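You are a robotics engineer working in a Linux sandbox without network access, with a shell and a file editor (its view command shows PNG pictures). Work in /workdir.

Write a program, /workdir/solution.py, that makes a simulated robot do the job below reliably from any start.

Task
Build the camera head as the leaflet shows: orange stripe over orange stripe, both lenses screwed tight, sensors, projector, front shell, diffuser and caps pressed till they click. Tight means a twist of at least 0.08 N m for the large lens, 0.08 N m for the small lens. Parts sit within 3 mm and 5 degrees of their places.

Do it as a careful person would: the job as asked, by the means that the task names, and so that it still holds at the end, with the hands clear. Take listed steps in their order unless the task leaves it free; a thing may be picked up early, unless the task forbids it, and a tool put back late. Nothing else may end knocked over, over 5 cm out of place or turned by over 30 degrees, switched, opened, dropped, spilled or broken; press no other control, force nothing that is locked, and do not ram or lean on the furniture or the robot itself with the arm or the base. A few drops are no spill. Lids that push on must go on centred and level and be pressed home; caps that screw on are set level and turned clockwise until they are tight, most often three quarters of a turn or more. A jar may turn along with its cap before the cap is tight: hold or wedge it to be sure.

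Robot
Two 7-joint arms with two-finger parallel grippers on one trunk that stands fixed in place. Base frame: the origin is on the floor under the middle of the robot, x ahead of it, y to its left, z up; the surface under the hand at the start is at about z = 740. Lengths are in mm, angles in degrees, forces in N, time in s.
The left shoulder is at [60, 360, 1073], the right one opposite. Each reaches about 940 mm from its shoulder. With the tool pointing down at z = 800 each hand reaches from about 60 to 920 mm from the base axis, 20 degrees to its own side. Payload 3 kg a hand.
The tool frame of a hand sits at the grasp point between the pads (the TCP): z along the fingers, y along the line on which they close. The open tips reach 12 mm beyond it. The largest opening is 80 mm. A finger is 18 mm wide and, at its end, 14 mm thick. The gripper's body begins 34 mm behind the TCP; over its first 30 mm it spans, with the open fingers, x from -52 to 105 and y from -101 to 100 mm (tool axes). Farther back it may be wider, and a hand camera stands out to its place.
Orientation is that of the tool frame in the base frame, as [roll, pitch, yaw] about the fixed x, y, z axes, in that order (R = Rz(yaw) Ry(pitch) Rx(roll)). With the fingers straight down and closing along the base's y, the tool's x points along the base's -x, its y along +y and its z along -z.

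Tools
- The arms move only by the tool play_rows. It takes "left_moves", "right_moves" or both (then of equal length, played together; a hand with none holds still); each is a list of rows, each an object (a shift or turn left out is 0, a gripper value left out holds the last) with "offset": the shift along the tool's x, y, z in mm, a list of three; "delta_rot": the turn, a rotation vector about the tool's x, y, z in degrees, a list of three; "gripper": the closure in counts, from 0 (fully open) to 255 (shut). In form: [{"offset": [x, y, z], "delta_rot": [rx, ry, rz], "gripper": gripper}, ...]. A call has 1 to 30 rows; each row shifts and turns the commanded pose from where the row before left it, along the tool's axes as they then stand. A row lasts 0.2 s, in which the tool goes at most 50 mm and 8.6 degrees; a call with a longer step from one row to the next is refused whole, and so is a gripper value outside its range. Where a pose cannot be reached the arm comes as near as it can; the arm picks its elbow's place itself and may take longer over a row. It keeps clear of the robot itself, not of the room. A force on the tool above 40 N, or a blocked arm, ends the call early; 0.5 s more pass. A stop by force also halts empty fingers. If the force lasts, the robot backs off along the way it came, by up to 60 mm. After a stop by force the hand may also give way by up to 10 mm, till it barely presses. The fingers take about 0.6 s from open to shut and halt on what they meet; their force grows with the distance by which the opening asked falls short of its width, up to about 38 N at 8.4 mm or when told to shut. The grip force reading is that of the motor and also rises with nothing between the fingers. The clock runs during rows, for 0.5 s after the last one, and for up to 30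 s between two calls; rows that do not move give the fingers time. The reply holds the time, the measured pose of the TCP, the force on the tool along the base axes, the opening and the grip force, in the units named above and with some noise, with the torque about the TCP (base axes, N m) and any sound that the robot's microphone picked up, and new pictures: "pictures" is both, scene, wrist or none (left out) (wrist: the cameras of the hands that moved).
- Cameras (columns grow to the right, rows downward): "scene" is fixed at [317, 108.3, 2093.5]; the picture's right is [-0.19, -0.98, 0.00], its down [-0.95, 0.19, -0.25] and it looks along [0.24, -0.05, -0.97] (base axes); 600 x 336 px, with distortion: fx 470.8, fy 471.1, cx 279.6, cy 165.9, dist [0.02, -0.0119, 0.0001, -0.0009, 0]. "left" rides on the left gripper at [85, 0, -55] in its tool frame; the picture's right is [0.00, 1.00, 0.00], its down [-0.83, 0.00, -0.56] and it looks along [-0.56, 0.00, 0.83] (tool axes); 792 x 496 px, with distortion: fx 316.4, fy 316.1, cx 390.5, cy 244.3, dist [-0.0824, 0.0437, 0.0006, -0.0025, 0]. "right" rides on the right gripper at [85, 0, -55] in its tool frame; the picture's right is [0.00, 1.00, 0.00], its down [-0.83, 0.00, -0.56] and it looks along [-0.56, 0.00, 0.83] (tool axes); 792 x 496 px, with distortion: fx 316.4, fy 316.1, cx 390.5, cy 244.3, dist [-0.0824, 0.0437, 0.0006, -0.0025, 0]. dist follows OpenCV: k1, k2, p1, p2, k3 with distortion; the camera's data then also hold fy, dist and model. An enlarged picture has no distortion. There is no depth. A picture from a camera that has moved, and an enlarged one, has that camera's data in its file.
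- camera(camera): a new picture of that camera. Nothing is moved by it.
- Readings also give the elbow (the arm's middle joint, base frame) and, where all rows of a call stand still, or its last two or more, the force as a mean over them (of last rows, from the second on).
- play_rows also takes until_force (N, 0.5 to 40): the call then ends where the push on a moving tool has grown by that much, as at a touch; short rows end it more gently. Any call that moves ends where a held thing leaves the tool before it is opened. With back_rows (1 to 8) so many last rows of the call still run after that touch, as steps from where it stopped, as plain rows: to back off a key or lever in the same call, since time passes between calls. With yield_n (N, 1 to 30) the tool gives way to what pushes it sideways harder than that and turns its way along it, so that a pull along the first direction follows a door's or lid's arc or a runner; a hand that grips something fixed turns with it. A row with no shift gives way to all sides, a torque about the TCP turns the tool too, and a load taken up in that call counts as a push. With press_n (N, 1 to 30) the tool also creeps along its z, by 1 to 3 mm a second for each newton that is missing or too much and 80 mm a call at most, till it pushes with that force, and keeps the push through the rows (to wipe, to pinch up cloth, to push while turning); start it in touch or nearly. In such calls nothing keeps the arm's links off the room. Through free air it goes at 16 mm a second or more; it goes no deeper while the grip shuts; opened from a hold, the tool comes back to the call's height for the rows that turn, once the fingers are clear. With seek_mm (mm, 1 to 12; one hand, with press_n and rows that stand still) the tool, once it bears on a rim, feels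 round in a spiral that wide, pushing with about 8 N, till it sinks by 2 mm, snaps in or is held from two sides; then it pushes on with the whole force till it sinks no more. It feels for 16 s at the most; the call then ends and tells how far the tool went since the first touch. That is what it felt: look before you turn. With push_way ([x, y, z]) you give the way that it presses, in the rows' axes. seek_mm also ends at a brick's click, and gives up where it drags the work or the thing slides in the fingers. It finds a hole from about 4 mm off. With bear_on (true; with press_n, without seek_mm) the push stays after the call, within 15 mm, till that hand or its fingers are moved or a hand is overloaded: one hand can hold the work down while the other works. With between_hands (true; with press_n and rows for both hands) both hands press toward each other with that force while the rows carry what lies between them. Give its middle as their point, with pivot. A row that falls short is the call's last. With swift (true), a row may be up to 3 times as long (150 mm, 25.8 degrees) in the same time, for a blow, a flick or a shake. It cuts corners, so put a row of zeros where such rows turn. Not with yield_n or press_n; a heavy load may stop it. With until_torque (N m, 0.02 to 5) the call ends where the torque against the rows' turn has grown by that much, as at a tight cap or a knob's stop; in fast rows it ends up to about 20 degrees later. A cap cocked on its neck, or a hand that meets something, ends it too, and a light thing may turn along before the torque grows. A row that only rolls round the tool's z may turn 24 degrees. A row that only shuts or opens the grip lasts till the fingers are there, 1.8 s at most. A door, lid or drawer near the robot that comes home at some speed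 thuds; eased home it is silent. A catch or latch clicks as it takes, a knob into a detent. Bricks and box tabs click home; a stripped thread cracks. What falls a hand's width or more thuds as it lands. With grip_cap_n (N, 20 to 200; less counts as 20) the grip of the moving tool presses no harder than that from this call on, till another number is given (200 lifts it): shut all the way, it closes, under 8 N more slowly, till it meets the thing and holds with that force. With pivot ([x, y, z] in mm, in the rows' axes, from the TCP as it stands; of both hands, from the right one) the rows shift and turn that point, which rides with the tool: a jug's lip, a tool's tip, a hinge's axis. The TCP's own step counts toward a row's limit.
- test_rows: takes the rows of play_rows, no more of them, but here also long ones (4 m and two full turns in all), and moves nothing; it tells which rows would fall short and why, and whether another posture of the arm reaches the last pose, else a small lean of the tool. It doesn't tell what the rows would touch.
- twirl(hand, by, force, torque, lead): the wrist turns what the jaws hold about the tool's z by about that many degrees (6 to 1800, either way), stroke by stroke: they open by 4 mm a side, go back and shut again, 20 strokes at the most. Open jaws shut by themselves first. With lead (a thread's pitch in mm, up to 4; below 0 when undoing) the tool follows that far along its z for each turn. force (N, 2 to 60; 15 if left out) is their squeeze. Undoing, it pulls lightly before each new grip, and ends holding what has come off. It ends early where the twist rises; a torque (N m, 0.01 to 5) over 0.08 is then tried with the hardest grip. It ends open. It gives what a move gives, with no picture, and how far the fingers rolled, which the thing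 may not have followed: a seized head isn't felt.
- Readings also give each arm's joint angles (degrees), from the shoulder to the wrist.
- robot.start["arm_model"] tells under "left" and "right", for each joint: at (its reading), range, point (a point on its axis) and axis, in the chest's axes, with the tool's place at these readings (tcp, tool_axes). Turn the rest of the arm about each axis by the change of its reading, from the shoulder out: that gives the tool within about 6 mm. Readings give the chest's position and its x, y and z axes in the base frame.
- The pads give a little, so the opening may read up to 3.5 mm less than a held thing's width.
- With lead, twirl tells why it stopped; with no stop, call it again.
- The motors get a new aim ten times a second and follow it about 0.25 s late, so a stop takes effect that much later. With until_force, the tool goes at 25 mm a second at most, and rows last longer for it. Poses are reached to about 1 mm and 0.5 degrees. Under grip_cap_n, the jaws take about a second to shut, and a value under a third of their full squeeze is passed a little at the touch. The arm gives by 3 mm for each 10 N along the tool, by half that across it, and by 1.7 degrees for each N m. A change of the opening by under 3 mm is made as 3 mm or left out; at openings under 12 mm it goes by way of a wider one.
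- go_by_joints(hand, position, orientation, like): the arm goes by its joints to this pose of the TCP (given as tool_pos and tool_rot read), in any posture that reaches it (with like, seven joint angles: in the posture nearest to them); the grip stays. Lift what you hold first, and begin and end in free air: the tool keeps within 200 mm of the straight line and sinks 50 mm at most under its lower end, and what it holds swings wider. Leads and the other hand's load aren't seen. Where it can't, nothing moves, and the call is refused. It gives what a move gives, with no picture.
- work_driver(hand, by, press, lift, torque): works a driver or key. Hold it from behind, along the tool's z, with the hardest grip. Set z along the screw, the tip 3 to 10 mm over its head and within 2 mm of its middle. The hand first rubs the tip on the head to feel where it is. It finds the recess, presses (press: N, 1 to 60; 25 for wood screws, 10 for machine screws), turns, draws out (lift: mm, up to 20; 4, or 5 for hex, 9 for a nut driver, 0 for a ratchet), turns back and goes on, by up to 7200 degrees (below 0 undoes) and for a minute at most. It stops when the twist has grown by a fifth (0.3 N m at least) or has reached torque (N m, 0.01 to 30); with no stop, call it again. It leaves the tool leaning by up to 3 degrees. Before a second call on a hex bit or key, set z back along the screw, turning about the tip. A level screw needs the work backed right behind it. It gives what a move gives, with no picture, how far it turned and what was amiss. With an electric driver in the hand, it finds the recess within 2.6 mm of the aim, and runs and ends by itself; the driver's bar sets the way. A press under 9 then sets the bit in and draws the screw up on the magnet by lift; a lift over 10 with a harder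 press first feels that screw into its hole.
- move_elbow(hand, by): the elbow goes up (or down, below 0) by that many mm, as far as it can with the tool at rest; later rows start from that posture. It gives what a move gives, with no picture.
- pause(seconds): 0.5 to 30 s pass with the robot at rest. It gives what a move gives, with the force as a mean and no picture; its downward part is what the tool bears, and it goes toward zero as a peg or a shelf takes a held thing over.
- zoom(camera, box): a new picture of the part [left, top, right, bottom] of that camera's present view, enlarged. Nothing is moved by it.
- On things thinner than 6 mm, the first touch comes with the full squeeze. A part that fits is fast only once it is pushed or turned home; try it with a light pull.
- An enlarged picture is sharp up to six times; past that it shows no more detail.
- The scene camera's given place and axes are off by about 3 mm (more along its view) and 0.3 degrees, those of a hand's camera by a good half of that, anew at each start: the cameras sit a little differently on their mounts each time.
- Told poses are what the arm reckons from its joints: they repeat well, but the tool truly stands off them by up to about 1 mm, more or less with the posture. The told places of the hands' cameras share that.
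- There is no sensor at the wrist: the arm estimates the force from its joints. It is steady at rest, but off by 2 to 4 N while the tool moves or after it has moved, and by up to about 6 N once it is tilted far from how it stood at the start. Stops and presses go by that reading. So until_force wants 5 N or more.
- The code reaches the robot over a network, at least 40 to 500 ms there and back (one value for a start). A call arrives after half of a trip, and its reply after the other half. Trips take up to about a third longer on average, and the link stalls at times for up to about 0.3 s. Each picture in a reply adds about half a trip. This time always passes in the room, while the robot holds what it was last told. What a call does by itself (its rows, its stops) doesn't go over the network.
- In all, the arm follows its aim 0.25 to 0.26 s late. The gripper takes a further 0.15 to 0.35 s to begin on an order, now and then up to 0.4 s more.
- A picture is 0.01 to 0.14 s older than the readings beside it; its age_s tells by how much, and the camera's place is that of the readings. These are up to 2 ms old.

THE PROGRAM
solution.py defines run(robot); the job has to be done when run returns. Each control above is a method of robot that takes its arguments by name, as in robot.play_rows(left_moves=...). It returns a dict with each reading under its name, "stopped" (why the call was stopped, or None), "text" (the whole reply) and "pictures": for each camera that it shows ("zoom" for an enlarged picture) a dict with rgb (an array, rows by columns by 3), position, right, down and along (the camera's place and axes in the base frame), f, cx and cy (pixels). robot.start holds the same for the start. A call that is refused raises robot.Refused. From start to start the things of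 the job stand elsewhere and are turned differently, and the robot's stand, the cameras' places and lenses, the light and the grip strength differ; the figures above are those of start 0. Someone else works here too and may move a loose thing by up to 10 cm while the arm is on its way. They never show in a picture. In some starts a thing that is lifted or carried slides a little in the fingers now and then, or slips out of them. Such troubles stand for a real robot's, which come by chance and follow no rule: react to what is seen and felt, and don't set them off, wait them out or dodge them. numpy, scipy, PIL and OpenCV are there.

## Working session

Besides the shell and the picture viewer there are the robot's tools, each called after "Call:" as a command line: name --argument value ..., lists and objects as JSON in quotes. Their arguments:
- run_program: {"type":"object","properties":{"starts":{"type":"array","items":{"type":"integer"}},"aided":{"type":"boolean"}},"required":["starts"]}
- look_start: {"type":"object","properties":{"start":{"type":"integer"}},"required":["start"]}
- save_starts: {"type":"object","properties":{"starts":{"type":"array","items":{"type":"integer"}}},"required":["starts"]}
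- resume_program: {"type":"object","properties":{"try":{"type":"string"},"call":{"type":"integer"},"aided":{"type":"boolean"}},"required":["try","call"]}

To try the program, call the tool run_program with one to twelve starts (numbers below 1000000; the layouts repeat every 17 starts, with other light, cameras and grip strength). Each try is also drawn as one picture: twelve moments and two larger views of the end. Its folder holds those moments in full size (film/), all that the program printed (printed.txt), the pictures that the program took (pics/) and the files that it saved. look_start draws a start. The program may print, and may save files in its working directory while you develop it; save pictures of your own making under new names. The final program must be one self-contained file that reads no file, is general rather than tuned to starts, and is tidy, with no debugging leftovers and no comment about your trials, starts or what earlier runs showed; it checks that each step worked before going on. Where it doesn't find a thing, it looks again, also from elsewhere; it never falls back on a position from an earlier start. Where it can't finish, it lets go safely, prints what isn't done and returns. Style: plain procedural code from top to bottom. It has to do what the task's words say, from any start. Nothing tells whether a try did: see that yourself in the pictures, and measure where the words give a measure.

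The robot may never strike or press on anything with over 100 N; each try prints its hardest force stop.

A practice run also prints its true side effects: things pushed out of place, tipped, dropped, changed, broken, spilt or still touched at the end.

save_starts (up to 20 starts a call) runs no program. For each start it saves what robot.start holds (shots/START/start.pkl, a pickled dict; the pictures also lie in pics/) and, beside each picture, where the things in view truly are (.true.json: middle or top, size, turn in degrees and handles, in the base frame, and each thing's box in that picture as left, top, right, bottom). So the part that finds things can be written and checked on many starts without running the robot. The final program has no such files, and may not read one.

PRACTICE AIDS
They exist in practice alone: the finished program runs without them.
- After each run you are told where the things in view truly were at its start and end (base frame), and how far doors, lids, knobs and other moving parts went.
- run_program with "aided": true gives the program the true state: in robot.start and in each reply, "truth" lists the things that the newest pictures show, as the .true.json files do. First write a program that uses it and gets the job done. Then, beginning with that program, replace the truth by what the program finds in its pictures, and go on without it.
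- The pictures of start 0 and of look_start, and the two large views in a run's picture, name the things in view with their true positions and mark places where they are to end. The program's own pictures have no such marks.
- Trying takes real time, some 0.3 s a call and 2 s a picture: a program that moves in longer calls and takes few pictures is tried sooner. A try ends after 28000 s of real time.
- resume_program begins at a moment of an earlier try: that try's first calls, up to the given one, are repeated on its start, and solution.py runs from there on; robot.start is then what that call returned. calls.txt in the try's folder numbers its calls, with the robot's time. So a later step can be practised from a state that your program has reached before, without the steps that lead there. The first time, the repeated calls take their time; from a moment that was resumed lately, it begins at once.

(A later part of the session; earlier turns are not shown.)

```bash
cd /workdir && cat src/c_fit.py src/c_see.py src/c_sweep.py
```

```text
# ---------------------------------------------------------------- fitting a shape to the edges in a picture


def project(pic, points):
    C = apply(inv(pic['T']), points)
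    return pic['f'] * C[..., :2] / np.maximum(C[..., 2:], 1.0) + (pic['cx'], pic['cy'])


def on_plane(pic, uv, z):
    """Where the rays through these pixels meet the level plane at the height z."""
    uv = (np.asarray(uv, float) - (pic['cx'], pic['cy'])) / pic['f']
    rays = np.concatenate([uv, np.ones_like(uv[..., :1])], -1) @ pic['T'][:3, :3].T
    eye = pic['T'][:3, 3]
    return eye + rays * (z - eye[2]) / np.minimum(rays[..., 2:], -1e-3)


def hidden(points, eye, solids, T, grow):
    """Which of the points the solids at the pose T hide from the eye."""
    points, eye = apply(inv(T), points), apply(inv(T), eye)
    d = eye - points
    d[np.abs(d) < 1e-6] = 1e-6
    out = np.zeros(len(points), bool)
    for x, y, hx, hy, z0, z1, is_round in solids:
        a = (np.array([x - hx, y - hy, z0]) - grow - points) / d
        b = (np.array([x + hx, y + hy, z1]) + grow - points) / d
        near, far = np.minimum(a, b).max(1), np.maximum(a, b).min(1)
        if is_round:
            e = points[:, :2] - (x, y)
            dd = (d[:, :2] ** 2).sum(1)
            mid = -(e * d[:, :2]).sum(1) / dd
            half = np.sqrt(np.maximum(mid ** 2 - ((e ** 2).sum(1) - (hx + grow) ** 2) / dd, 0))
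            near, far = np.maximum(near, mid - half), np.minimum(far, mid + half)
        out |= np.maximum(near, 0) < np.minimum(far, 1)
    return out


def contour(model, eye):
    """Points, directions and weights of the model's edges as they show from the eye, in the model's frame."""
    E = model['edges']
    points, along, n1, n2, r = E[:, :3], E[:, 3:6], E[:, 6:9], E[:, 9:12], E[:, 12:]
    view = unit(eye - points)
    a, b = (n1 * view).sum(1) > 0, (n2 * view).sum(1) > 0
    out = unit(np.cross(along, view))
    out *= np.sign((out * (n1 + n2)).sum(1, keepdims=True))
    crease = a & b
    out[crease] = unit(n1 + n2)[crease]
    points, along, weight = [points + r * out], [along], [np.where(crease & (r[:, 0] > 0), 0.3, 1.0) * (a | b)]
    for x, y, radius, _, z0, z1, is_round in model['solids']:
        if is_round:
            e = eye[:2] - (x, y)
            spread = np.arccos(radius / max(norm(e), radius))
            z = np.linspace(z0 + 0.7, z1 - 0.7, 2 + int((z1 - z0) / 1.6))
            for angle in np.arctan2(e[1], e[0]) + np.array([-spread, spread]):
                points.append(np.stack([0 * z + x + radius * np.cos(angle), 0 * z + y + radius * np.sin(angle), z], 1))
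                along.append(np.tile(Z, (len(z), 1)))
                weight.append(np.full(len(z), float(spread > 0.3)))
    return np.vstack(points), np.vstack(along), np.concatenate(weight)


def visible_edges(pic, model, T, covers, pivot):
    """The edge samples in view: pixels, normals, weights, pixels per mm, and their shift for a twist about pivot."""
    eye = pic['T'][:3, 3]
    points, along, weight = contour(model, apply(inv(T), eye))
    points, along = apply(T, points), along @ T[:3, :3].T
    uv = project(pic, points)
    height, width = pic['tone'].shape[:2]
    scale = pic['f'] / norm(points - eye, axis=1)
    tangent = project(pic, points + along) - uv
    keep = (weight > 0) & (uv > 4).all(1) & (uv < (width - 5, height - 5)).all(1) & (norm(tangent, axis=1) > 0.25 * scale)
    keep &= ~hidden(points, eye, model['solids'], T, -0.45)
    for solids, at in covers:
        keep &= ~hidden(points, eye, solids, at, 0.8)
    points, uv, weight, scale = points[keep], uv[keep], weight[keep], scale[keep]
    normal = unit(tangent[keep])[:, ::-1] * (1, -1)
    local = apply(inv(pivot), points)
    shifts = [((project(pic, apply(pivot @ twist(0.01 * d), local)) - uv) * normal).sum(1) / 0.01 for d in np.eye(6)]
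    return uv, normal, weight, scale, np.array(shifts).T


def edge_profiles(pic, uv, normal, reach):
    """How strongly the colour changes across each edge sample, from -reach to reach pixels, in units of the grain."""
    s = np.arange(-reach - 1, reach + 2)
    tangent = normal[:, ::-1] * (1, -1)
    total = 0
    for k in (-3, -1.5, 0, 1.5, 3):
        at = (uv + k * tangent)[:, None] + s[None, :, None] * normal[:, None]
        total = total + cv2.remap(pic['tone'], at.astype(np.float32), None, cv2.INTER_LINEAR, borderMode=cv2.BORDER_REPLICATE)
    return norm(total[:, 2:] - total[:, :-2], axis=2) / 5


def tone_of(rgb):
    """The picture smoothed a little and scaled so that its grain gives changes of about 1 in the edge profiles."""
    tone = cv2.GaussianBlur(np.sqrt(rgb.astype(np.float32) + 8), (0, 0), 0.9)
    streaks = cv2.blur(tone, (7, 1))
    return tone / max(np.percentile(norm(streaks[2::4] - streaks[:-2:4], axis=2), 40), 0.03)


def nearest_edges(strength, sigma):
    """For each profile the offset of its best peak near the middle, and how clear that peak is (0 to 1)."""
    reach = strength.shape[1] // 2
    s = np.arange(-reach, reach + 1)
    peak = np.zeros(strength.shape, bool)
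    peak[:, 1:-1] = (strength[:, 1:-1] >= strength[:, :-2]) & (strength[:, 1:-1] > strength[:, 2:])
    score = peak * strength / (strength + 15) * np.exp(-0.5 * (s / sigma[:, None]) ** 2)
    best = np.clip(score.argmax(1), 1, 2 * reach - 1)
    rows = np.arange(len(best))
    a, b, c = strength[rows, best - 1], strength[rows, best], strength[rows, best + 1]
    offset = s[best] + np.clip(0.5 * (a - c) / np.minimum(a - 2 * b + c, -1e-6), -0.5, 0.5)
    contrast = np.maximum(b - np.minimum(strength[:, :4].mean(1), strength[:, -4:].mean(1)), 0) / (1.8 + 0.15 * b)
    return offset, contrast ** 4 / (contrast ** 4 + 1) * (score.max(1) > 0)


def search_edges(pic, model, T, covers, pivot, span):
    """The twist within +-span, out of a grid, that lays the most edge samples on edges of the picture.

    An edge counts by how much it stands out from the calmer of its two sides."""
    uv, normal, weight, scale, shifts = visible_edges(pic, model, T, covers, pivot)
    if len(uv) < 15:
        return np.zeros(6)
    pixels = np.sqrt((shifts ** 2).mean(0)) * span
    step = max(0.2 * scale.mean(), 1.0)
    while np.prod(2 * np.ceil(pixels / step) + 1) > 12000:
        step *= 1.2
    axes = [np.linspace(-s, s, 2 * int(np.ceil(p / step)) + 1) for s, p in zip(span, pixels)]
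    grid = np.array(list(itertools.product(*axes)))
    aside = int(2 * step + scale.mean()) + 2
    reach = int((np.abs(shifts) @ span).max()) + 2
    strength = edge_profiles(pic, uv, normal, reach + aside) ** 2
    strength = cv2.GaussianBlur(strength / (strength + 25), (0, 0), sigmaX=step, sigmaY=1e-3)
    strength = strength[:, aside:-aside] - np.minimum(strength[:, :-2 * aside], strength[:, 2 * aside:])
    index = np.rint(grid @ shifts.T).astype(int) + reach
    score = strength[np.arange(len(uv)), index] @ weight
    return grid[np.argmax(score * (1 - 0.03 * ((grid / np.maximum(span, 1e-6)) ** 2).sum(1)))]


def fit(views, T, span, slack, axes=None):
    """The pose near T that matches the views, each (picture, model, covers), and the share of edges that match.

    span is the range that is searched and slack the doubt about T, both as twists about axes (T's own by default).
    """
    pivot = T if axes is None else axes
    local = inv(pivot) @ T
    span, slack = np.array(span, float), np.array(slack, float)
    d = np.zeros(6)
    for share in (1.0, 0.3) if span.any() else ():
        at = pivot @ twist(d)
        d = d + search_edges(views[0][0], views[0][1], at @ local, views[0][2], at, share * span)
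    matched = 0.0
    for sigma in (0.9, 0.6, 0.4, 0.3, 0.3, 0.25):
        H, g = np.diag(1 / slack ** 2), -d / slack ** 2
        hits = total = 0.0
        at = pivot @ twist(d)
        for pic, model, covers in views:
            uv, normal, weight, scale, shifts = visible_edges(pic, model, at @ local, covers, at)
            if len(uv) < 15:
                continue
            width = np.maximum(sigma * scale, 1.2)
            error, clear = nearest_edges(edge_profiles(pic, uv, normal, int(3 * width.max()) + 4), width)
            w = weight * clear / (1 + (2 * error / width) ** 2) / (0.3 * scale) ** 2
            H, g = H + shifts.T @ (shifts * w[:, None]), g + shifts.T @ (w * error)
            hits += (weight * (np.abs(error) < 1.2 * width) * np.minimum(1.3 * clear, 1)).sum()
            total += weight.sum()
        d = d + np.linalg.solve(H, g)
        matched = hits / max(total, 1)
    return pivot @ twist(d) @ local, matched


# ---------------------------------------------------------------- finding the parts in a picture

TABLE_GREEN = np.array([92.0, 120.0, 101.0])
HUES = {'yellow': (-110, -66), 'orange': (-66, -24), 'red': (-24, 25), 'purple': (25, 88), 'blue': (112, 180)}


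def colour_masks(rgb, table):
    """Where the picture shows each hue, white, dark, and anything at all but the table, which has the given colour."""
    level = np.log(cv2.GaussianBlur(rgb.astype(np.float32), (0, 0), 0.8) + 6) - np.log(table + 6)
    tint = level[..., ::2] - level[..., 1:2]
    light = (level + np.log((table + 6) / (table[1] + 6))).max(2)
    chroma = tint - (0.24, 0.15)
    hue, vivid = np.degrees(np.arctan2(chroma[..., 1], chroma[..., 0])), norm(chroma, axis=2) > 0.17
    masks = {name: vivid & (light > -1.1) & (low <= hue) & (hue < high) for name, (low, high) in HUES.items()}
    masks['white'] = ~vivid & (light > 0.1)
    masks['dark'] = light < -0.45
    masks['thing'] = (norm(cv2.GaussianBlur(tint, (0, 0), 0.6), axis=2) > 0.16) | (light < -1.05) | (light > 0.45)
    return masks


def masks_of(pic):
    """The colour masks, taken against the green of the table as this picture shows it."""
    if 'masks' not in pic:
        rgb = cv2.blur(pic['rgb'], (5, 5))[::4, ::4].reshape(-1, 3).astype(float)
        tint = np.log((rgb[:, ::2] + 6) / (rgb[:, 1:2] + 6))
        green = (tint[:, 0] < -0.15) & (tint[:, 1] < -0.07) & (tint[:, 0] > -0.5)
        pic['masks'] = colour_masks(pic['rgb'], np.median(rgb[green], 0) if green.mean() > 0.02 else TABLE_GREEN)
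    return pic['masks']


def pieces(mask, least):
    """The connected pieces of the mask, with small gaps closed, each as the (column, row) of its pixels."""
    mask = cv2.morphologyEx(mask.astype(np.uint8), cv2.MORPH_CLOSE, np.ones((3, 3)))
    count, labels, stats, _ = cv2.connectedComponentsWithStats(mask)
    return [np.argwhere(labels == i)[:, ::-1] for i in range(1, count) if stats[i, cv2.CC_STAT_AREA] >= least]


def hull(uv):
    return cv2.convexHull(np.asarray(uv, np.float32))[:, 0]


def centre(polygon):
    m = cv2.moments(polygon)
    return np.array([m['m10'], m['m01']]) / max(m['m00'], 1e-6)


def area_of(pic, *polygons):
    mask = np.zeros(pic['rgb'].shape[:2], np.uint8)
    for polygon in polygons:
        cv2.fillConvexPoly(mask, np.rint(np.clip(polygon, -9999, 9999)).astype(np.int32), 1)
    return mask > 0


def mask_of(pic, solids, T, grow=0.0):
    solids = np.array(solids) + grow * np.array([0, 0, 1, 1, -1, 1, 0])
    return area_of(pic, *[hull(project(pic, apply(T, outline([solid])))) for solid in solids])


def steep(pic, uv):
    """Whether the camera looks down steeply enough at these pixels to tell places on the table."""
    return unit(on_plane(pic, uv, TABLE) - pic['T'][:3, 3])[..., 2] < -0.66


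def shade(pic, polygon):
    """Tells things without a hue apart: the big shells are grey, small things black or silver by their rim."""
    if cv2.contourArea(on_plane(pic, polygon, TABLE)[:, :2].astype(np.float32)) > 4000:
        return 'grey'
    middle = centre(polygon)
    rim = area_of(pic, middle + 0.92 * (polygon - middle)) & ~area_of(pic, middle + 0.76 * (polygon - middle))
    return 'black' if masks_of(pic)['dark'][rim].sum() > 0.6 * rim.sum() else 'silver'


def patches(pic, known):
    """The outlines of the things on the table, each with its colour, but for the known ones, each (solids, pose)."""
    masks = masks_of(pic)
    things = masks['thing'] & ~np.any([mask_of(pic, solids, T, 2) for solids, T in known], 0)
    hand = mask_of(pic, *pic['fingers'], 2)
    height, width = hand.shape
    for uv in pieces(things | hand, 60):
        at = uv[:, 1], uv[:, 0]
        if (uv < 2).any() or (uv > (width - 3, height - 3)).any() or hand[at].any() or not steep(pic, uv.mean(0)):
            continue
        whole, inside = hull(uv), np.zeros_like(hand)
        inside[at] = True
        shares = {colour: masks[colour][at].mean() for colour in HUES}
        main = max(shares, key=shares.get)
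        yield whole, main if shares[main] > 0.22 else shade(pic, whole)
        # Things that touch in the picture come apart by their hues.
        tinted = [(hull(piece), colour) for colour in HUES for piece in pieces(inside & masks[colour], 150)]
        tinted = [patch for patch in tinted if cv2.contourArea(patch[0]) < 0.6 * cv2.contourArea(whole)]
        if tinted:
            yield from tinted
            rest = inside & ~area_of(pic, *[polygon for polygon, _ in tinted])
            for piece in pieces(cv2.morphologyEx(rest.astype(np.uint8), cv2.MORPH_OPEN, np.ones((7, 7))), 150):
                yield hull(piece), shade(pic, hull(piece))


def rests(name):
    """The ways in which the part can rest on the table: upright or, if it is small, on one of its sides."""
    yaws = () if PARTS[name]['size'][0] > 100 else (0, 90) if PARTS[name]['turn'] > 90 else (0,)
    return [frame()] + [resting(name, frame(pitch=90) @ frame(yaw=yaw)) for yaw in yaws]


def match_outline(pic, polygon, name, rest):
    """By what share the part's outline covers the polygon at best, and its pose for that."""
    points = apply(rest, outline(solids_of(name)))
    if PARTS[name]['colour'] == 'silver' and upright(rest):
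        points = points[points[:, 2] > points[:, 2].max() - 1]  # its sides mirror the table
    z = TABLE + points[:, 2].mean()
    goal, area = on_plane(pic, centre(polygon), z), cv2.contourArea(polygon)

    def tried(yaw):
        T = frame((*goal[:2], TABLE), yaw)
        for _ in range(2):
            T[:3, 3] += goal - on_plane(pic, centre(hull(project(pic, apply(T, points)))), z)
        seen = hull(project(pic, apply(T, points)))
        common = cv2.intersectConvexConvex(seen, polygon)[0]
        return common / (area + cv2.contourArea(seen) - common), yaw, T @ rest

    if not 0.4 < area / cv2.contourArea(hull(project(pic, points + (*goal[:2], TABLE)))) < 2.5:
        return 0.0, frame()
    period = min(PARTS[name]['turn'], 180) if upright(rest) else 360
    best = max(map(tried, np.arange(0, period + 1, 10)), key=lambda t: t[0])
    if period:
        best = max(map(tried, best[1] + np.arange(-6, 7, 1.5)), key=lambda t: t[0])
    return best[0], best[2]


def fit_level(views, model, T, shift, turn, rise=0.002):
    """Fits a thing that rests on something level to the views, each (picture, covers): it may be shifted and turned."""
    axes = frame(apply(T, outline(model['solids'])).mean(0))
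    return fit([(pic, model, covers) for pic, covers in views], T, (shift, shift, 0, 0, 0, turn),
               (shift + 1, shift + 1, rise, 0.01, 0.01, turn + 1), axes)


def free_turn(name, T, turn):
    return turn if PARTS[name]['turn'] or lying(T) else 0


def mark_shows(pic, name, T):
    """How much more of the part's mark shows where it should than at the other end, from -1 to 1."""
    colour, solid = PARTS[name]['mark']
    places = [mask_of(pic, [solid], T @ frame(yaw=yaw)) for yaw in (0, 180)]
    here, there = [masks_of(pic)[colour][place].sum() / (place.sum() + 1) for place in places]
    return here - there


def merit(pic, name, T, matched, covers):
    """Of two poses that fit, the one that accounts for more edges is the right one."""
    return matched * visible_edges(pic, model_of(name), T, covers, T)[2].sum() ** 0.4


def recognise(pic, name, T, covers, shift, turn, either_way=True):
    """Fits the part near T, with either_way also reversed; gives its pose and the share of edges that match."""
    guesses = [T, reversed_pose(name, T)] if either_way else [T]
    fits = [fit_level([(pic, covers)], model_of(name), guess, shift, free_turn(name, T, turn)) for guess in guesses]
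    if len(fits) == 1:
        return fits[0]
    if PARTS[name]['mark'] and upright(T):
        return max(fits, key=lambda f: f[1] + 2 * mark_shows(pic, name, f[0]))
    return fits[int(merit(pic, name, *fits[1], covers) > 1.07 * merit(pic, name, *fits[0], covers))]


def recognise_any_rest(pic, name, T, covers):
    """Fits the part near T in all the ways in which it can rest on that level; gives the best as recognise does."""
    place = middle_of(name, T) - middle_of(name, resting(name, T))
    fits = [recognise(pic, name, frame(place, yaw) @ rest, covers, 6, 12, upright(rest)) for rest in rests(name)
            for yaw in range(0, min(PARTS[name]['turn'], 180) or 1 if upright(rest) else 360, 20)]
    return max(fits, key=lambda f: merit(pic, name, *f, covers))


def sightings(pic, names, known=()):
    """For each thing in the picture, which of these parts it may be: {name: (score, pose)}."""
    out, covers = [], [pic['fingers'], *known]
    for polygon, colour in patches(pic, known):
        may_be = {}
        for name in names:
            best = 0.0
            for rest in rests(name) if PARTS[name]['colour'] == colour or name == BASE else ():
                overlap, T = match_outline(pic, polygon, name, rest)
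                if overlap > (0.85 if PARTS[name]['colour'] == 'grey' else 0.62):
                    T, matched = recognise(pic, name, T, covers, 2, 14 if lying(T) else 5, lying(T) or PARTS[name]['mark'])
                    worth = overlap * merit(pic, name, T, matched, covers)
                    if overlap * matched > 0.3 and worth > best:
                        best, may_be[name] = worth, (overlap * matched, T)
        if may_be:
            out.append(may_be)
    return out


def identify(seen, names):
    """Shares the names out among the things that were sighted, one each; gives {name: (score, pose)}."""
    places, groups = [], []
    for may_be in seen:
        name = max(may_be, key=lambda n: may_be[n][0])
        place = middle_of(name, may_be[name][1])[:2]
        near = [i for i, p in enumerate(places) if norm(p - place) < 16]
        if near:
            groups[near[0]].append(may_be)
        else:
            places.append(place)
            groups.append([may_be])
    scores = np.array([[sum(m[n][0] for m in group if n in m) / (len(group) + 0.2) for n in names] for group in groups])
    out = {}
    for i, j in zip(*linear_sum_assignment(-scores.reshape(-1, len(names)))):
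        if scores[i, j] > 0.3:
            poses = [m[names[j]] for m in groups[i] if names[j] in m]
            stands = sum(score * (1 if upright(T) else -0.8) for score, T in poses) > 0
            out[names[j]] = max((p for p in poses if upright(p[1]) == stands), key=lambda p: p[0])
    return out


def white_edge(pic):
    """The edge nearest to the robot of anything big and white in the picture, as points on the table."""
    masks = masks_of(pic)
    edge = []
    for uv in pieces(masks['thing'] & ~mask_of(pic, *pic['fingers'], 4), 3000):
        white = on_plane(pic, uv[masks['white'][uv[:, 1], uv[:, 0]]], TABLE)[:, :2]
        white = white[(white[:, 0] > 650) & (norm(white - pic['T'][:2, 3], axis=1) < 480)]
        if len(white) > 1500:
            strip = np.rint(white[:, 1] / 6)
            edge += [white[strip == k][white[strip == k, 0].argmin()] for k in np.unique(strip)]
    return edge


def leaflet_from(edge):
    """Points on the leaflet, which leans away from the robot, and a list with its lower strip as (solids, pose).

    Its foot is the longest straight part of the white edge."""
    if len(edge) < 20:
        return np.zeros((0, 3)), []
    edge = np.array(edge)
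    best = np.zeros(len(edge), bool)
    for yaw in np.arange(-35, 35.1, 0.5):
        depth = edge @ frame(yaw=yaw)[:2, 0]
        near = np.abs(depth[:, None] - depth) < 4
        if near.sum(1).max() > best.sum():
            best, T = near[near.sum(1).argmax()], frame(yaw=yaw)
    depth, along = (edge[best] @ T[:2, :2]).T
    along = along[np.abs(along - np.median(along)) < 420]
    unseen = max(420 - np.ptp(along), 0)
    across = np.linspace(along.min() - unseen, along.max() + unseen, 45)
    front = [(0.48 * h, y, h) for h in range(0, 275, 10) for y in across]
    sides = [(x, y, h) for x in range(0, 200, 10) for h in range(0, min(2 * x, 275), 12) for y in across[[0, -1]]]
    T = T @ frame((depth.mean() - 4, 0, TABLE))
    strip = np.array([box(1, np.ptp(across) / 2, 0, 70, (2, across.mean()))])
    return apply(T, front + sides), [(strip, T @ frame(pitch=26))]


# ---------------------------------------------------------------- finding a part that may rest anyhow, also on others


def edge_distances(pic):
    """For eight directions of the normal, how many pixels each place is from the nearest such edge."""
    dx, dy = [cv2.Sobel(pic['tone'], cv2.CV_32F, *order) for order in ((1, 0), (0, 1))]
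    edges = cv2.Canny(np.int16(4 * dx), np.int16(4 * dy), 70, 120, L2gradient=True) > 0
    normal = np.degrees(np.arctan2(2 * (dx * dy).sum(2), (dx ** 2 - dy ** 2).sum(2))) / 2
    return np.array([cv2.distanceTransform(np.uint8(~edges | (np.abs(wrap(normal - a, 180)) > 22)), cv2.DIST_L2, 3)
                     for a in np.arange(0, 180, 22.5)])


def pixels(pic, points):
    """The rows and columns of the points, held within the picture."""
    uv = np.clip(np.rint(project(pic, points)), 0, np.array(pic['rgb'].shape[1::-1]) - 1).astype(int)
    return uv[..., 1], uv[..., 0]


def likeness(clue, edges, inside, R, p, blur):
    """How well a picture's edges and colours suit a part at each of many poses, with the rotations R and places p."""
    pic, distances, colour = clue
    eye, Rt = pic['T'][:3, 3], R.transpose(0, 2, 1)
    view = (eye - p)[:, None] @ R - edges[:, :3]
    seen = ((view * edges[:, 6:9]).sum(2) > 0) | ((view * edges[:, 9:12]).sum(2) > 0)
    points = p[:, None] + edges[:, :3] @ Rt
    along = project(pic, points + edges[:, 3:6] @ Rt) - project(pic, points)
    normal = np.rint(np.arctan2(along[..., 0], -along[..., 1]) * 8 / np.pi).astype(int) % 8
    off = distances[(normal, *pixels(pic, points))] * norm(eye - p, axis=1, keepdims=True) / pic['f']
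    on_edges = (seen / (1 + (off / blur) ** 2)).sum(1) / (seen.sum(1) + 0.1 * len(edges))
    return on_edges + 0.6 * colour[pixels(pic, p[:, None] + inside @ Rt)].mean(1)


def height_map(known, place):
    """A function that tells how high the table and the known things reach at points near this place."""
    heights, corner = np.full((600, 600), TABLE, np.float32), place - 300
    tops = [apply(T, outline([solid])) for solids, T in known for solid in solids]
    for top in sorted(tops, key=lambda points: points[:, 2].max()):
        cv2.fillConvexPoly(heights, np.int32(hull(top[:, :2] - corner)), top[:, 2].max())
    return lambda points: heights[(points[..., 1] - corner[1]).astype(int), (points[..., 0] - corner[0]).astype(int)]


def random_rests(name, inside, place, reach, height_at, rng):
    """Many rotations and places of the part's middle, within reach of the place and resting on what is there."""
    count, small = 30000, PARTS[name]['size'][0] < 100
    angles = np.c_[90 * rng.integers(4, size=count), small * rng.choice([0, 0, 90, 90, 180], count), rng.uniform(0, 360, count)]
    leans = rng.normal(0, 20 if small else 7, (count, 3)) * rng.integers(2, size=(count, 1))
    R = (Rotation.from_rotvec(leans, degrees=True) * Rotation.from_euler('zyz', angles, degrees=True)).as_matrix()
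    p = np.c_[place + rng.uniform(-reach, reach, (count, 2)), np.zeros(count)]
    points = p[:, None] + inside @ R.transpose(0, 2, 1)
    p[:, 2] = (height_at(points) - points[..., 2]).max(1)
    return R, p


def search_pose(views, name, place, reach, known, hints):
    """The part's best pose near this place in the views, each (picture, covers), and the share of edges that match.

    Random poses climb toward a better likeness; the best of them and the hints are fitted."""
    rng, model, middle = np.random.default_rng(0), model_of(name), middle_of(name, frame())
    edges = rng.permutation(model['edges'])[:70] - np.r_[middle, np.zeros(10)]
    inside = np.vstack([rng.permutation(points)[:20] for points in (outline(model['solids']), filled(model['solids']))]) - middle
    colour = {'black': 'dark', 'grey': 'thing', 'silver': 'thing'}.get(PARTS[name]['colour'], PARTS[name]['colour'])
    clues = [(pic, edge_distances(pic), masks_of(pic)[colour]) for pic, _ in views]
    height_at, radius = height_map(known, place), norm(inside, axis=1).mean()

    def scores(R, p, blur):
        return sum(likeness(clue, edges, 0.9 * inside, R, p, blur) for clue in clues) * (p[:, 2] > height_at(p))

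    R, p = random_rests(name, inside, place, reach, height_at, rng)
    score = scores(R, p, 3)
    for count, blur in ((1200, 3), (600, 2.2), (300, 1.6), (150, 1.2), (70, 0.9), (30, 0.7)):
        best = np.argsort(-score)[:count]
        R, p = R[best], p[best]
        for step in (blur, blur / 2):
            jitter = rng.normal(0, step, (count * 12, 6)) * (np.arange(count * 12) % 12 > 0)[:, None]
            R = Rotation.from_rotvec(jitter[:, 3:] / radius).as_matrix() @ R.repeat(12, 0)
            p = p.repeat(12, 0) + jitter[:, :3]
            score = scores(R, p, blur)
            best = score.reshape(count, 12).argmax(1) + 12 * np.arange(count)
            R, p, score = R[best], p[best], score[best]
    guesses = [twist(np.r_[p[i], Rotation.from_matrix(R[i]).as_rotvec(degrees=True)]) @ frame(-middle) for i in np.argsort(-score)[:12]]
    if PARTS[name]['size'][0] < 100:
        guesses.append(recognise_any_rest(views[0][0], name, frame((*p[score.argmax(), :2], TABLE)), views[0][1])[0])
    fits = [fit([(pic, model, covers) for pic, covers in views], T, np.zeros(6), (3, 3, 3, 8, 8, 8), frame(middle_of(name, T)))
            for guess in guesses + hints for T in (guess, reversed_pose(name, guess))]
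    fits = [(T, matched) for T, matched in fits if apply(T, middle + inside)[:, 2].min() > TABLE - 6
            and any(mask[pixels(pic, apply(T, middle + 0.9 * inside))].mean() > 0.3 for pic, _, mask in clues)]
    return max(fits, key=lambda f: sum(merit(pic, name, *f, covers) for pic, covers in views) * (1 + 0.05 * upright(f[0])),
               default=(frame(), 0.0))
```

```bash
cd /workdir && cat src/d_motion.py src/e_find.py
```

```text
# ---------------------------------------------------------------- the arms and the room that they have

HANDS = ('left', 'right')
SIDE = {'left': 1, 'right': -1}
PARK = {hand: tool_pose((380, 440 * SIDE[hand], TABLE + 230)) for hand in HANDS}
MOUNT = frame((85, 0, -55), 0, -np.degrees(np.arctan2(85, 125))) @ frame(yaw=90)
# Palm, camera with its stalk, the box opposite, and the wrist, in the tool frame.
BODY = np.array([box(22, 101, -70, -34), box(30, 104, -110, -70), box(13, 14, -88, -51, (87, 0)), box(6, 14, -80, -57, (105, 0)),
                 box(25, 5, -104, -72, (52, 0)), box(14, 17, -86, -47, (-39, 0)), box(40, 42, -148, -105, (-32, 48)),
                 box(48, 48, -260, -105)], float)
BODY_CORNERS = outline(BODY)
GIVE = 0.3  # mm per N along the tool


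def other(hand):
    return 'right' if hand == 'left' else 'left'


def reading(hand, key):
    return S['reply'][f'{hand}_{key}']


def measured(hand):
    T = frame(reading(hand, 'tool_pos'))
    T[:3, :3] = Rotation.from_euler('xyz', reading(hand, 'tool_rot'), degrees=True).as_matrix()
    return T


def bearing(hand, T):
    d = T[:3, 3] - S['shoulder'][hand]
    return np.degrees(np.arctan2(d[1], d[0]))


def wrist_turn(hand, T):
    """The tool's yaw against the arm's bearing, counted from the middle of the last joint's range."""
    return wrap(yaw_of(T) - bearing(hand, T) + 45 * SIDE[hand])


def wrist_of(hand, T):
    """The way from the shoulder to the wrist at this pose of the tool."""
    axis = T[:3, 2]
    d = T[:3, 3] - 207 * axis - S['shoulder'][hand]
    return d - 88 * unit(d - axis * (d @ axis))


def stretch(hand, T):
    """How far the wrist is from the shoulder; the straight arm spans 719 mm."""
    return norm(wrist_of(hand, T))


def wrist_bend(hand, T):
    """How far the tool is bent in from the line of the forearm, and how far to the side, with the elbow up."""
    d = wrist_of(hand, T)
    at_wrist = np.arccos(min((d @ d + 393 ** 2 - 327 ** 2) / (2 * 393 * norm(d)), 1))
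    forearm = 78 + np.degrees(np.arcsin(unit(d)[2]) - at_wrist)
    outward, sideways, up = T[:3, 2] @ frame(yaw=np.degrees(np.arctan2(d[1], d[0])))[:3, :3]
    return forearm - np.degrees(np.arctan2(outward, -up)), abs(np.degrees(np.arcsin(sideways)))


def in_reach(hand, T, spare=0.0):
    """Whether the hand can take this pose, with the other one parked."""
    return (260 < stretch(hand, T) < 708 - spare and abs(wrist_turn(hand, T)) < 156 - spare
            and norm((T - PARK[other(hand)])[:2, 3]) > 270)


def drawn_in(hand, T, distance):
    return frame(-distance * frame(yaw=bearing(hand, T))[:3, 0]) @ T


def obstacles(*but):
    """Points in all that stands on the table."""
    but += S['held'][:1] if S['held'] else ()
    return np.vstack([S['leaflet']] + [apply(T, filled(solids_of(name))) for name, T in S['at'].items() if name not in but])


def distance(points, solids, T):
    """The least distance of the points from the solids at the pose T, up to 40 mm."""
    points = apply(inv(T), points)
    middle = np.c_[solids[:, :2], solids[:, 4:6].mean(1)]
    half = np.c_[solids[:, 2:4], np.ptp(solids[:, 4:6], axis=1) / 2]
    points = points[((points > (middle - half).min(0) - 40) & (points < (middle + half).max(0) + 40)).all(1)]
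    return norm(np.maximum(np.abs(points[:, None] - middle) - half, 0), axis=2).min(initial=40)


def room(T, gap, points):
    """How far the hand stays from the points, and its body from the table."""
    above_table = apply(T, BODY_CORNERS)[:, 2].min() - TABLE
    return min(distance(points, hand_solids(gap)[1:], T), distance(points, BODY, T), above_table)


# ---------------------------------------------------------------- moving


def counts(gap):
    return int(np.clip(round(255 * (1 - gap / 80)), 0, 255))


def play(hand, rows, **options):
    """Plays the rows; tells whether they ran to their end."""
    for i in range(0, len(rows), 30):
        S['reply'] = S['robot'].play_rows(**{f'{hand}_moves': rows[i:i + 30]}, **options)
        S['clicked'] |= 'snap' in S['reply']['text'] or 'click' in S['reply']['text']
        if S['reply']['stopped']:
            log('stopped', S['reply']['stopped'], quiet='until_force' in options and 'changed by as much' in S['reply']['stopped'])
            S['aim'][hand] = measured(hand)
            return False
    return True


def set_gap(hand, gap, most_squeeze=200):
    for _ in range(2):
        if play(hand, [{'gripper': counts(gap)}], grip_cap_n=most_squeeze):
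            return


def between(hand, a, b, step):
    """Poses from a to b on a straight line, turning the way that the wrist allows; b alone if the two are the same."""
    turn = wrist_turn(hand, b) + bearing(hand, b) - wrist_turn(hand, a) - bearing(hand, a)
    rest = untwist(inv(frame(yaw=turn) @ a) @ b)[3:]
    n = int(max(1, np.ceil(norm(b[:3, 3] - a[:3, 3]) / step), np.ceil((abs(turn) + norm(rest)) / 8.4)))
    poses = []
    for s in np.arange(1, n + 1) / n:
        T = frame(yaw=s * turn) @ a @ twist(np.r_[0, 0, 0, s * rest])
        T[:3, 3] = a[:3, 3] + s * (b[:3, 3] - a[:3, 3])
        poses.append(T)
    return poses


def path(hand, stops, step):
    return [stops[0]] + [T for a, b in zip(stops, stops[1:]) for T in between(hand, a, b, step)]


def move(hand, *targets, step=40.0, **options):
    """Goes through the targets in straight lines; tells whether nothing stopped it."""
    poses = path(hand, [S['aim'][hand], *targets], step)
    steps = [untwist(inv(a) @ b) for a, b in zip(poses, poses[1:])]
    S['aim'][hand] = poses[-1]
    return play(hand, [{'offset': d[:3].tolist(), 'delta_rot': d[3:].tolist()} for d in steps], **options)


def go(hand, *targets, step=40.0):
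    """A move through free air that comes to rest at each target; tells whether it got there.

    Rows count from the pose that was last commanded, which readings show only with some scatter; so the aim is
    drawn a part of the way toward the reading, and all the way if the hand ends wide of it."""
    for _ in range(2):
        if not move(hand, *[T for T in targets for _ in range(2)], step=step):
            return False
        error = untwist(inv(targets[-1]) @ measured(hand))
        wide = max(norm(error[:3]), 2 * norm(error[3:]))
        S['aim'][hand] = targets[-1] @ twist(error * (1 if wide > 1.8 else 0.3))
        if wide <= 1.8:
            return True
        log('wide', hand, error.round(1), round(stretch(hand, targets[-1])), round(wrist_turn(hand, targets[-1])), targets[-1], reading(hand, 'joint angles'), S['reply']['text'][-300:].split('\n')[-1], quiet=wide < 4)
        targets = targets[-1:]
    return wide < 4


def lower(hand, T, step, force=8):
    """Goes straight down to T, or till it touches something; gives how far above T it ends."""
    if not move(hand, T, step=step, until_force=force) and 'measured one' not in S['reply']['stopped']:
        S['aim'][hand] = at_height(T, measured(hand)[2, 3])
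    return measured(hand)[2, 3] - T[2, 3]


def route(hand, goal):
    """Stops on a way to the goal, up, across and down, that keeps the hand and its load clear and within reach."""
    start, points, gap = S['aim'][hand], obstacles(), reading(hand, 'finger_gap')
    load = (solids_of(S['held'][0]), S['held'][1]) if S['held'] else None
    lowest = max(start[2, 3], goal[2, 3])
    if norm(start[:2, 3] - goal[:2, 3]) > 100:
        lowest = max(lowest, TABLE + 55 + (norm(load[1][:3, 3]) if load else 70))
    best = None
    for z, pull in itertools.product(lowest + np.arange(0, 240, 15), (0, 120)):
        a, b = at_height(start, z), at_height(goal, z)
        stops = [a, *[drawn_in(hand, T, pull) for T in (a, b) if pull and T[0, 3] > 600], b]
        poses = path(hand, stops, 20)
        clear = min(min(room(T, gap, points), distance(points, load[0], T @ load[1]) if load else 40) for T in poses)
        merit = min(clear, 12) - max(0, max(stretch(hand, T) for T in poses) - 712)
        if best is None or merit > best[0] + 1:
            best = merit, stops
        if merit >= 12:
            break
    log('route', round(best[0], 1), quiet=best[0] > 6)
    stops = [start, *best[1], goal]
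    return [b for a, b in zip(stops, stops[1:]) if norm(untwist(inv(a) @ b)) > 1] or [goal]


def travel(hand, goal):
    """Clears the other hand out of the way, then goes to the goal; tells whether it got there."""
    park(other(hand))
    S['parked'].discard(hand)
    return go(hand, *route(hand, goal), goal, step=30 if S['held'] else 45)


def elbow_astray(hand):
    return abs(reading(hand, 'joint angles')[2]) > 65


def park(hand):
    """Takes the hand to its own side, and brings the elbow back up if it has swung round."""
    if hand not in S['parked']:
        if go(hand, *route(hand, PARK[hand]), step=45) and elbow_astray(hand):
            log('ELBOW', hand, reading(hand, 'joint angles'))
            S['reply'] = S['robot'].go_by_joints(hand=hand, position=PARK[hand][:3, 3].tolist(), orientation=[180, 0, 180],
                                                 like=S['robot'].start[f'{hand}_joint angles'])
            S['aim'][hand] = measured(hand)
            log('now', reading(hand, 'joint angles'), measured(hand))
        S['parked'].add(hand)


# ---------------------------------------------------------------- the hand cameras


def white_balance(hand):
    """The gains that take the camera's colour cast out, from the table's green in its first picture."""
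    pic = dict(S['robot'].start['pictures'][hand], T=measured(hand) @ MOUNT)
    uv = project(pic, [(x, y, TABLE) for x in range(340, 800, 10) for y in range(-480, 481, 10)]).astype(int)
    uv = uv[((uv >= 0) & (uv < pic['rgb'].shape[1::-1])).all(1)]
    gains = TABLE_GREEN / np.median(pic['rgb'][uv[:, 1], uv[:, 0]], 0)
    return gains / gains[1]


def snap(hand, points=None):
    """A picture without distortion, enlarged on the points if some are given."""
    lens_data = S['robot'].start['pictures'][hand]
    size = np.array(lens_data['rgb'].shape[1::-1], float)
    low, high = np.zeros(2), size
    tool = measured(hand)
    if points is not None:
        uv = np.clip(project(dict(lens_data, T=tool @ S['mount'][hand]), points), 0, size)
        half = size * np.clip((np.ptp(uv, axis=0) / size).max() * 0.53, 1 / 12, 0.5)
        middle = np.clip((uv.max(0) + uv.min(0)) / 2, half, size - half)
        low, high = middle - half, middle + half
    picture = S['robot'].zoom(camera=hand, box=[int(v) for v in np.r_[low, high]])['pictures']['zoom']
    axes = np.stack([picture['right'], picture['down'], picture['along']], 1)
    tool[:3, :3] = Rotation.from_matrix(axes @ MOUNT[:3, :3].T).as_matrix()
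    S['n'] = S.get('n', 0) + 1  # log
    rgb = (picture['rgb'] * S['balance'][hand]).astype(np.float32)
    return {'n': S['n'], 'hand': hand, 'rgb': rgb, 'tone': tone_of(rgb), 'f': picture['f'], 'cx': picture['cx'], 'cy': picture['cy'],
            'T': tool @ S['mount'][hand], 'tool': tool, 'fingers': (hand_solids(reading(hand, 'finger_gap')), tool)}


def calibrate(hand):
    """Finds how the camera sits on its mount from where it sees the finger pads at two openings."""
    views = []
    for gap in (72, 14):
        set_gap(hand, gap)
        gap = reading(hand, 'finger_gap')
        pic = snap(hand, apply(measured(hand), outline([box(16, gap / 2 + 18, -8, 14)])))
        views.append((dict(pic, T=MOUNT), finger_pads(gap), []))
    guess = twist(search_edges(*views[0][:2], frame(), [], frame(), np.array([6.0, 6, 6, 0, 0, 0])))
    T, matched = fit(views, guess, np.zeros(6), (4, 4, 4, 0.15, 0.15, 0.15), guess @ frame(MOUNT[:3, 3]))
    S['mount'][hand] = inv(T) @ MOUNT
    log('calibrated', hand, round(matched, 2), (S['mount'][hand][:3, 3] - MOUNT[:3, 3]).round(2))
    return matched > 0.6


# ---------------------------------------------------------------- looking for the parts, and measuring them

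VIEWPOINTS = [(690, 200), (550, 330), (400, 200), (690, -200), (550, -330), (400, -200),
              (560, -60), (700, -420), (330, -400), (300, 60), (700, 420), (330, 400), (740, 30)]


def look_down(x, y):
    """A wide picture of the table from about 300 mm above this place."""
    hand = 'left' if y > 0 else 'right'
    T = tool_pose((x + 72, y, TABLE + 260), 0, 12)
    while stretch(hand, T) > 700:
        T = drawn_in(hand, T, 15)
    set_gap(hand, 0)
    travel(hand, T)
    return snap(hand)


def find(names, first=(), least=0):
    """Looks from more and more places till these parts are found; from the least number also for the leaflet."""
    known = [(solids_of(name), T) for name, T in S['at'].items() if name not in names and name not in S['lost']] + S['paper']
    seen, edge, found = [], [], {}
    for count, (x, y) in enumerate([*first, *VIEWPOINTS], 1):
        pic = look_down(x, y)
        log('look', x, y, keep=pic)
        if count <= least:
            edge += white_edge(pic)
            S['leaflet'], S['paper'] = leaflet_from(edge)
        for may_be in sightings(pic, names, known):
            name = max(may_be, key=lambda n: may_be[n][0])
            if all(distance(middle_of(name, may_be[name][1])[None], *thing) > 4 for thing in known):
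                seen.append(may_be)
        found = identify(seen, names)
        if count >= least and all(name in found and found[name][0] > 0.72 - 0.03 * count for name in names):
            break
    for name, (score, T) in found.items():
        S['at'][name] = T
        S['lost'].discard(name)
        log('found', name, round(score, 2), T, count)
    return len(found) == len(names) and (BASE not in names or check_stripe())


def close_views(corners, height):
    """Pictures of what lies within these corners from three sides, each with the TCP at this height over the table."""
    T = tool_pose((*corners[:, :2].mean(0), TABLE + height), 0, 12)
    hand = min(HANDS, key=lambda h: max(stretch(h, T), 660) + 15 * (h in S['parked']))
    set_gap(hand, 0)
    pics = []
    for shift in ((20, 55, 0), (70, 0, 0), (20, -55, 0)):
        look = frame(shift) @ T
        for _ in range(30):
            if stretch(hand, look) > 700 or room(look, 0, obstacles()) < 10:
                look = drawn_in(hand, look, 10)
        if travel(hand, look):
            pics.append(snap(hand, corners))
    return pics


def look_closely(name, place, reach=95):
    """Searches round this place for a part that may have come to rest on or against others; tells whether it is there.

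    What is found in the wide pictures is measured again in enlarged ones."""
    T, hints = frame((*place, TABLE)), [seat_of(name, turn) for turn in (0, 90)]
    for solids, margin, height, least in (([box(reach, reach, 0, 50)], 0, 165, 0.42), (solids_of(name), 22, 135, 0.62)):
        pics = close_views(around(solids, T, margin), height)
        if len(pics) < 2:
            return False
        if not margin and norm(S['at'][BASE][:2, 3] - place) < reach + 30:  # the part may have knocked it
            base, matched = fit_level([(pic, covers(pic, BASE)) for pic in pics], model_of(BASE), S['at'][BASE], 7, 5)
            log('base', round(matched, 2), base)
            S['at'][BASE] = base if matched > 0.55 else S['at'][BASE]
        views = [(pic, covers(pic, name)) for pic in pics]
        T, matched = search_pose(views, name, place, reach, views[0][1][1:], hints)
        for pic in pics:  # log
            log('close', name, round(matched, 2), middle_of(name, T).round(1), T, keep=pic)
        if matched < least:
            return False
        place, reach, hints = middle_of(name, T)[:2], 10, [T]
    S['at'][name] = settled(name, T)
    S['lost'].discard(name)
    return True


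def find_again(name):
    """Looks for a part that is not where it was: close by, then all over the table, then on the two shells."""
    place = S['at'][name][:2, 3]
    near = [place + shift for shift in ((-70, 0), (-30, 130), (-30, -130))]
    if name == BASE:
        return find([name], near)
    if look_closely(name, place):
        return True
    sighted = find([name], near)
    places = [middle_of(name, S['at'][name])[:2]] * sighted + [T[:2, 3] for n, T in S['at'].items() if 'shell' in n and n != name]
    S['lost'].add(name)
    if any(look_closely(name, place) for place in places) or sighted:
        S['lost'].discard(name)
    return name not in S['lost']


def around(solids, T, margin):
    """Corner points of a box that holds the solids with a margin."""
    corners, margins = outline(solids), np.array([margin, margin, margin / 3])
    return apply(T, list(itertools.product(*zip(corners.min(0) - margins, corners.max(0) + margins))))


def covers(pic, but):
    """All that may hide the named part in the picture."""
    poses = {name: T for name, T in S['at'].items() if name != BASE and name not in S['lost']}
    if but != BASE:
        poses.update({name: seat_of(name) for name in S['fitted']})
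    if S['held'] and S['held'][0] != but:
        poses[S['held'][0]] = pic['tool'] @ S['held'][1]
    return [pic['fingers']] + [(PARTS[name]['model']['solids'], T) for name, T in poses.items() if name != but]


def inspect(hand, name, any_way=False):
    """Takes a close picture of a part and measures its place; gives the picture, or None if the part is not there.

    With any_way it may also rest in another way than was thought."""
    T = S['at'][name]
    pic = snap(hand, around(solids_of(name), T, 12))
    hiding = covers(pic, name)
    best = recognise(pic, name, T, hiding, 8, 16 if lying(T) else 7, any_way)
    if any_way and best[1] < 0.8 and PARTS[name]['size'][0] < 100:
        second = recognise_any_rest(pic, name, T, hiding)
        log('any rest', round(best[1], 2), round(second[1], 2), second[0])
        best = second if merit(pic, name, *second, hiding) > 1.1 * merit(pic, name, *best, hiding) else best
    log('inspect', name, round(best[1], 2), best[0], untwist(inv(T) @ best[0])[[0, 1, 5]].round(1), keep=pic)
    if best[1] < 0.55:
        S['lost'].add(name)
        return None
    S['at'][name] = best[0]
    return pic


def open_views(hand, T, shifts):
    """Those of the tool's poses, shifted level from T away from its camera and sideways, that it can take."""
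    points, axes = obstacles(), frame(yaw=yaw_of(T))[:3, :2]
    poses = [frame(axes @ shift) @ T for shift in shifts]
    return [P for P in poses if in_reach(hand, P) and room(P, reading(hand, 'finger_gap'), points) > 8]


def check_stripe():
    """Looks at the back shell's long sides till its stripe shows, which tells its ends apart."""
    for height, yaw, hand in itertools.product((110, 160), (90, -90), sorted(HANDS, key=lambda h: h in S['parked'])):
        T = S['at'][BASE] @ tool_pose((0, 0, height), yaw) @ frame((35, 0, 0))
        if in_reach(hand, T, 10) and room(T, 0, obstacles()) > 12:
            set_gap(hand, 0)
            pic = travel(hand, T) and inspect(hand, BASE, any_way=True)
            log('stripe', pic and round(mark_shows(pic, BASE, S['at'][BASE]), 3), keep=pic or None)
            if pic and mark_shows(pic, BASE, S['at'][BASE]) > 0.015:
                S['lost'].discard(BASE)
                return True
    return False


def seen_in_hand(hand):
    """The held part's pose in the tool frame as the camera sees it, or None.

    Between the pads it can slide downward and swing; it is taken to have gone far only if that fits clearly better."""
    name, held = S['held']
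    pic = snap(hand, around(solids_of(name), measured(hand) @ held, 12))
    model = squeezed(model_of(name), 0.956) if 'bumper' in name else model_of(name)
    views, T = [(pic, model, covers(pic, name))], pic['tool'] @ S['seen']
    sideways = 12 * max(abs(pic['tool'][2, 0]), abs(S['grip'][2, 0]))
    near = fit(views, T, (0, 0, 1.5, 0, 1.5, 0), (0.3 + sideways / 6, 0.3, 2, 0.3, 2, 0.3), pic['tool'])
    far = fit(views, T, (2 + sideways, 0, 13, 0, 9, 0), (1 + sideways, 0.3, 13, 0.3, 9, 0.3), pic['tool'])
    T, matched = far if near[1] < min(far[1] - 0.08, 0.84) else near
    log('in hand', round(near[1], 2), round(far[1], 2), untwist(inv(pic['tool']) @ T @ inv(held))[[0, 2, 4]].round(2), keep=pic)
    return inv(pic['tool']) @ T if matched > 0.55 else None
```

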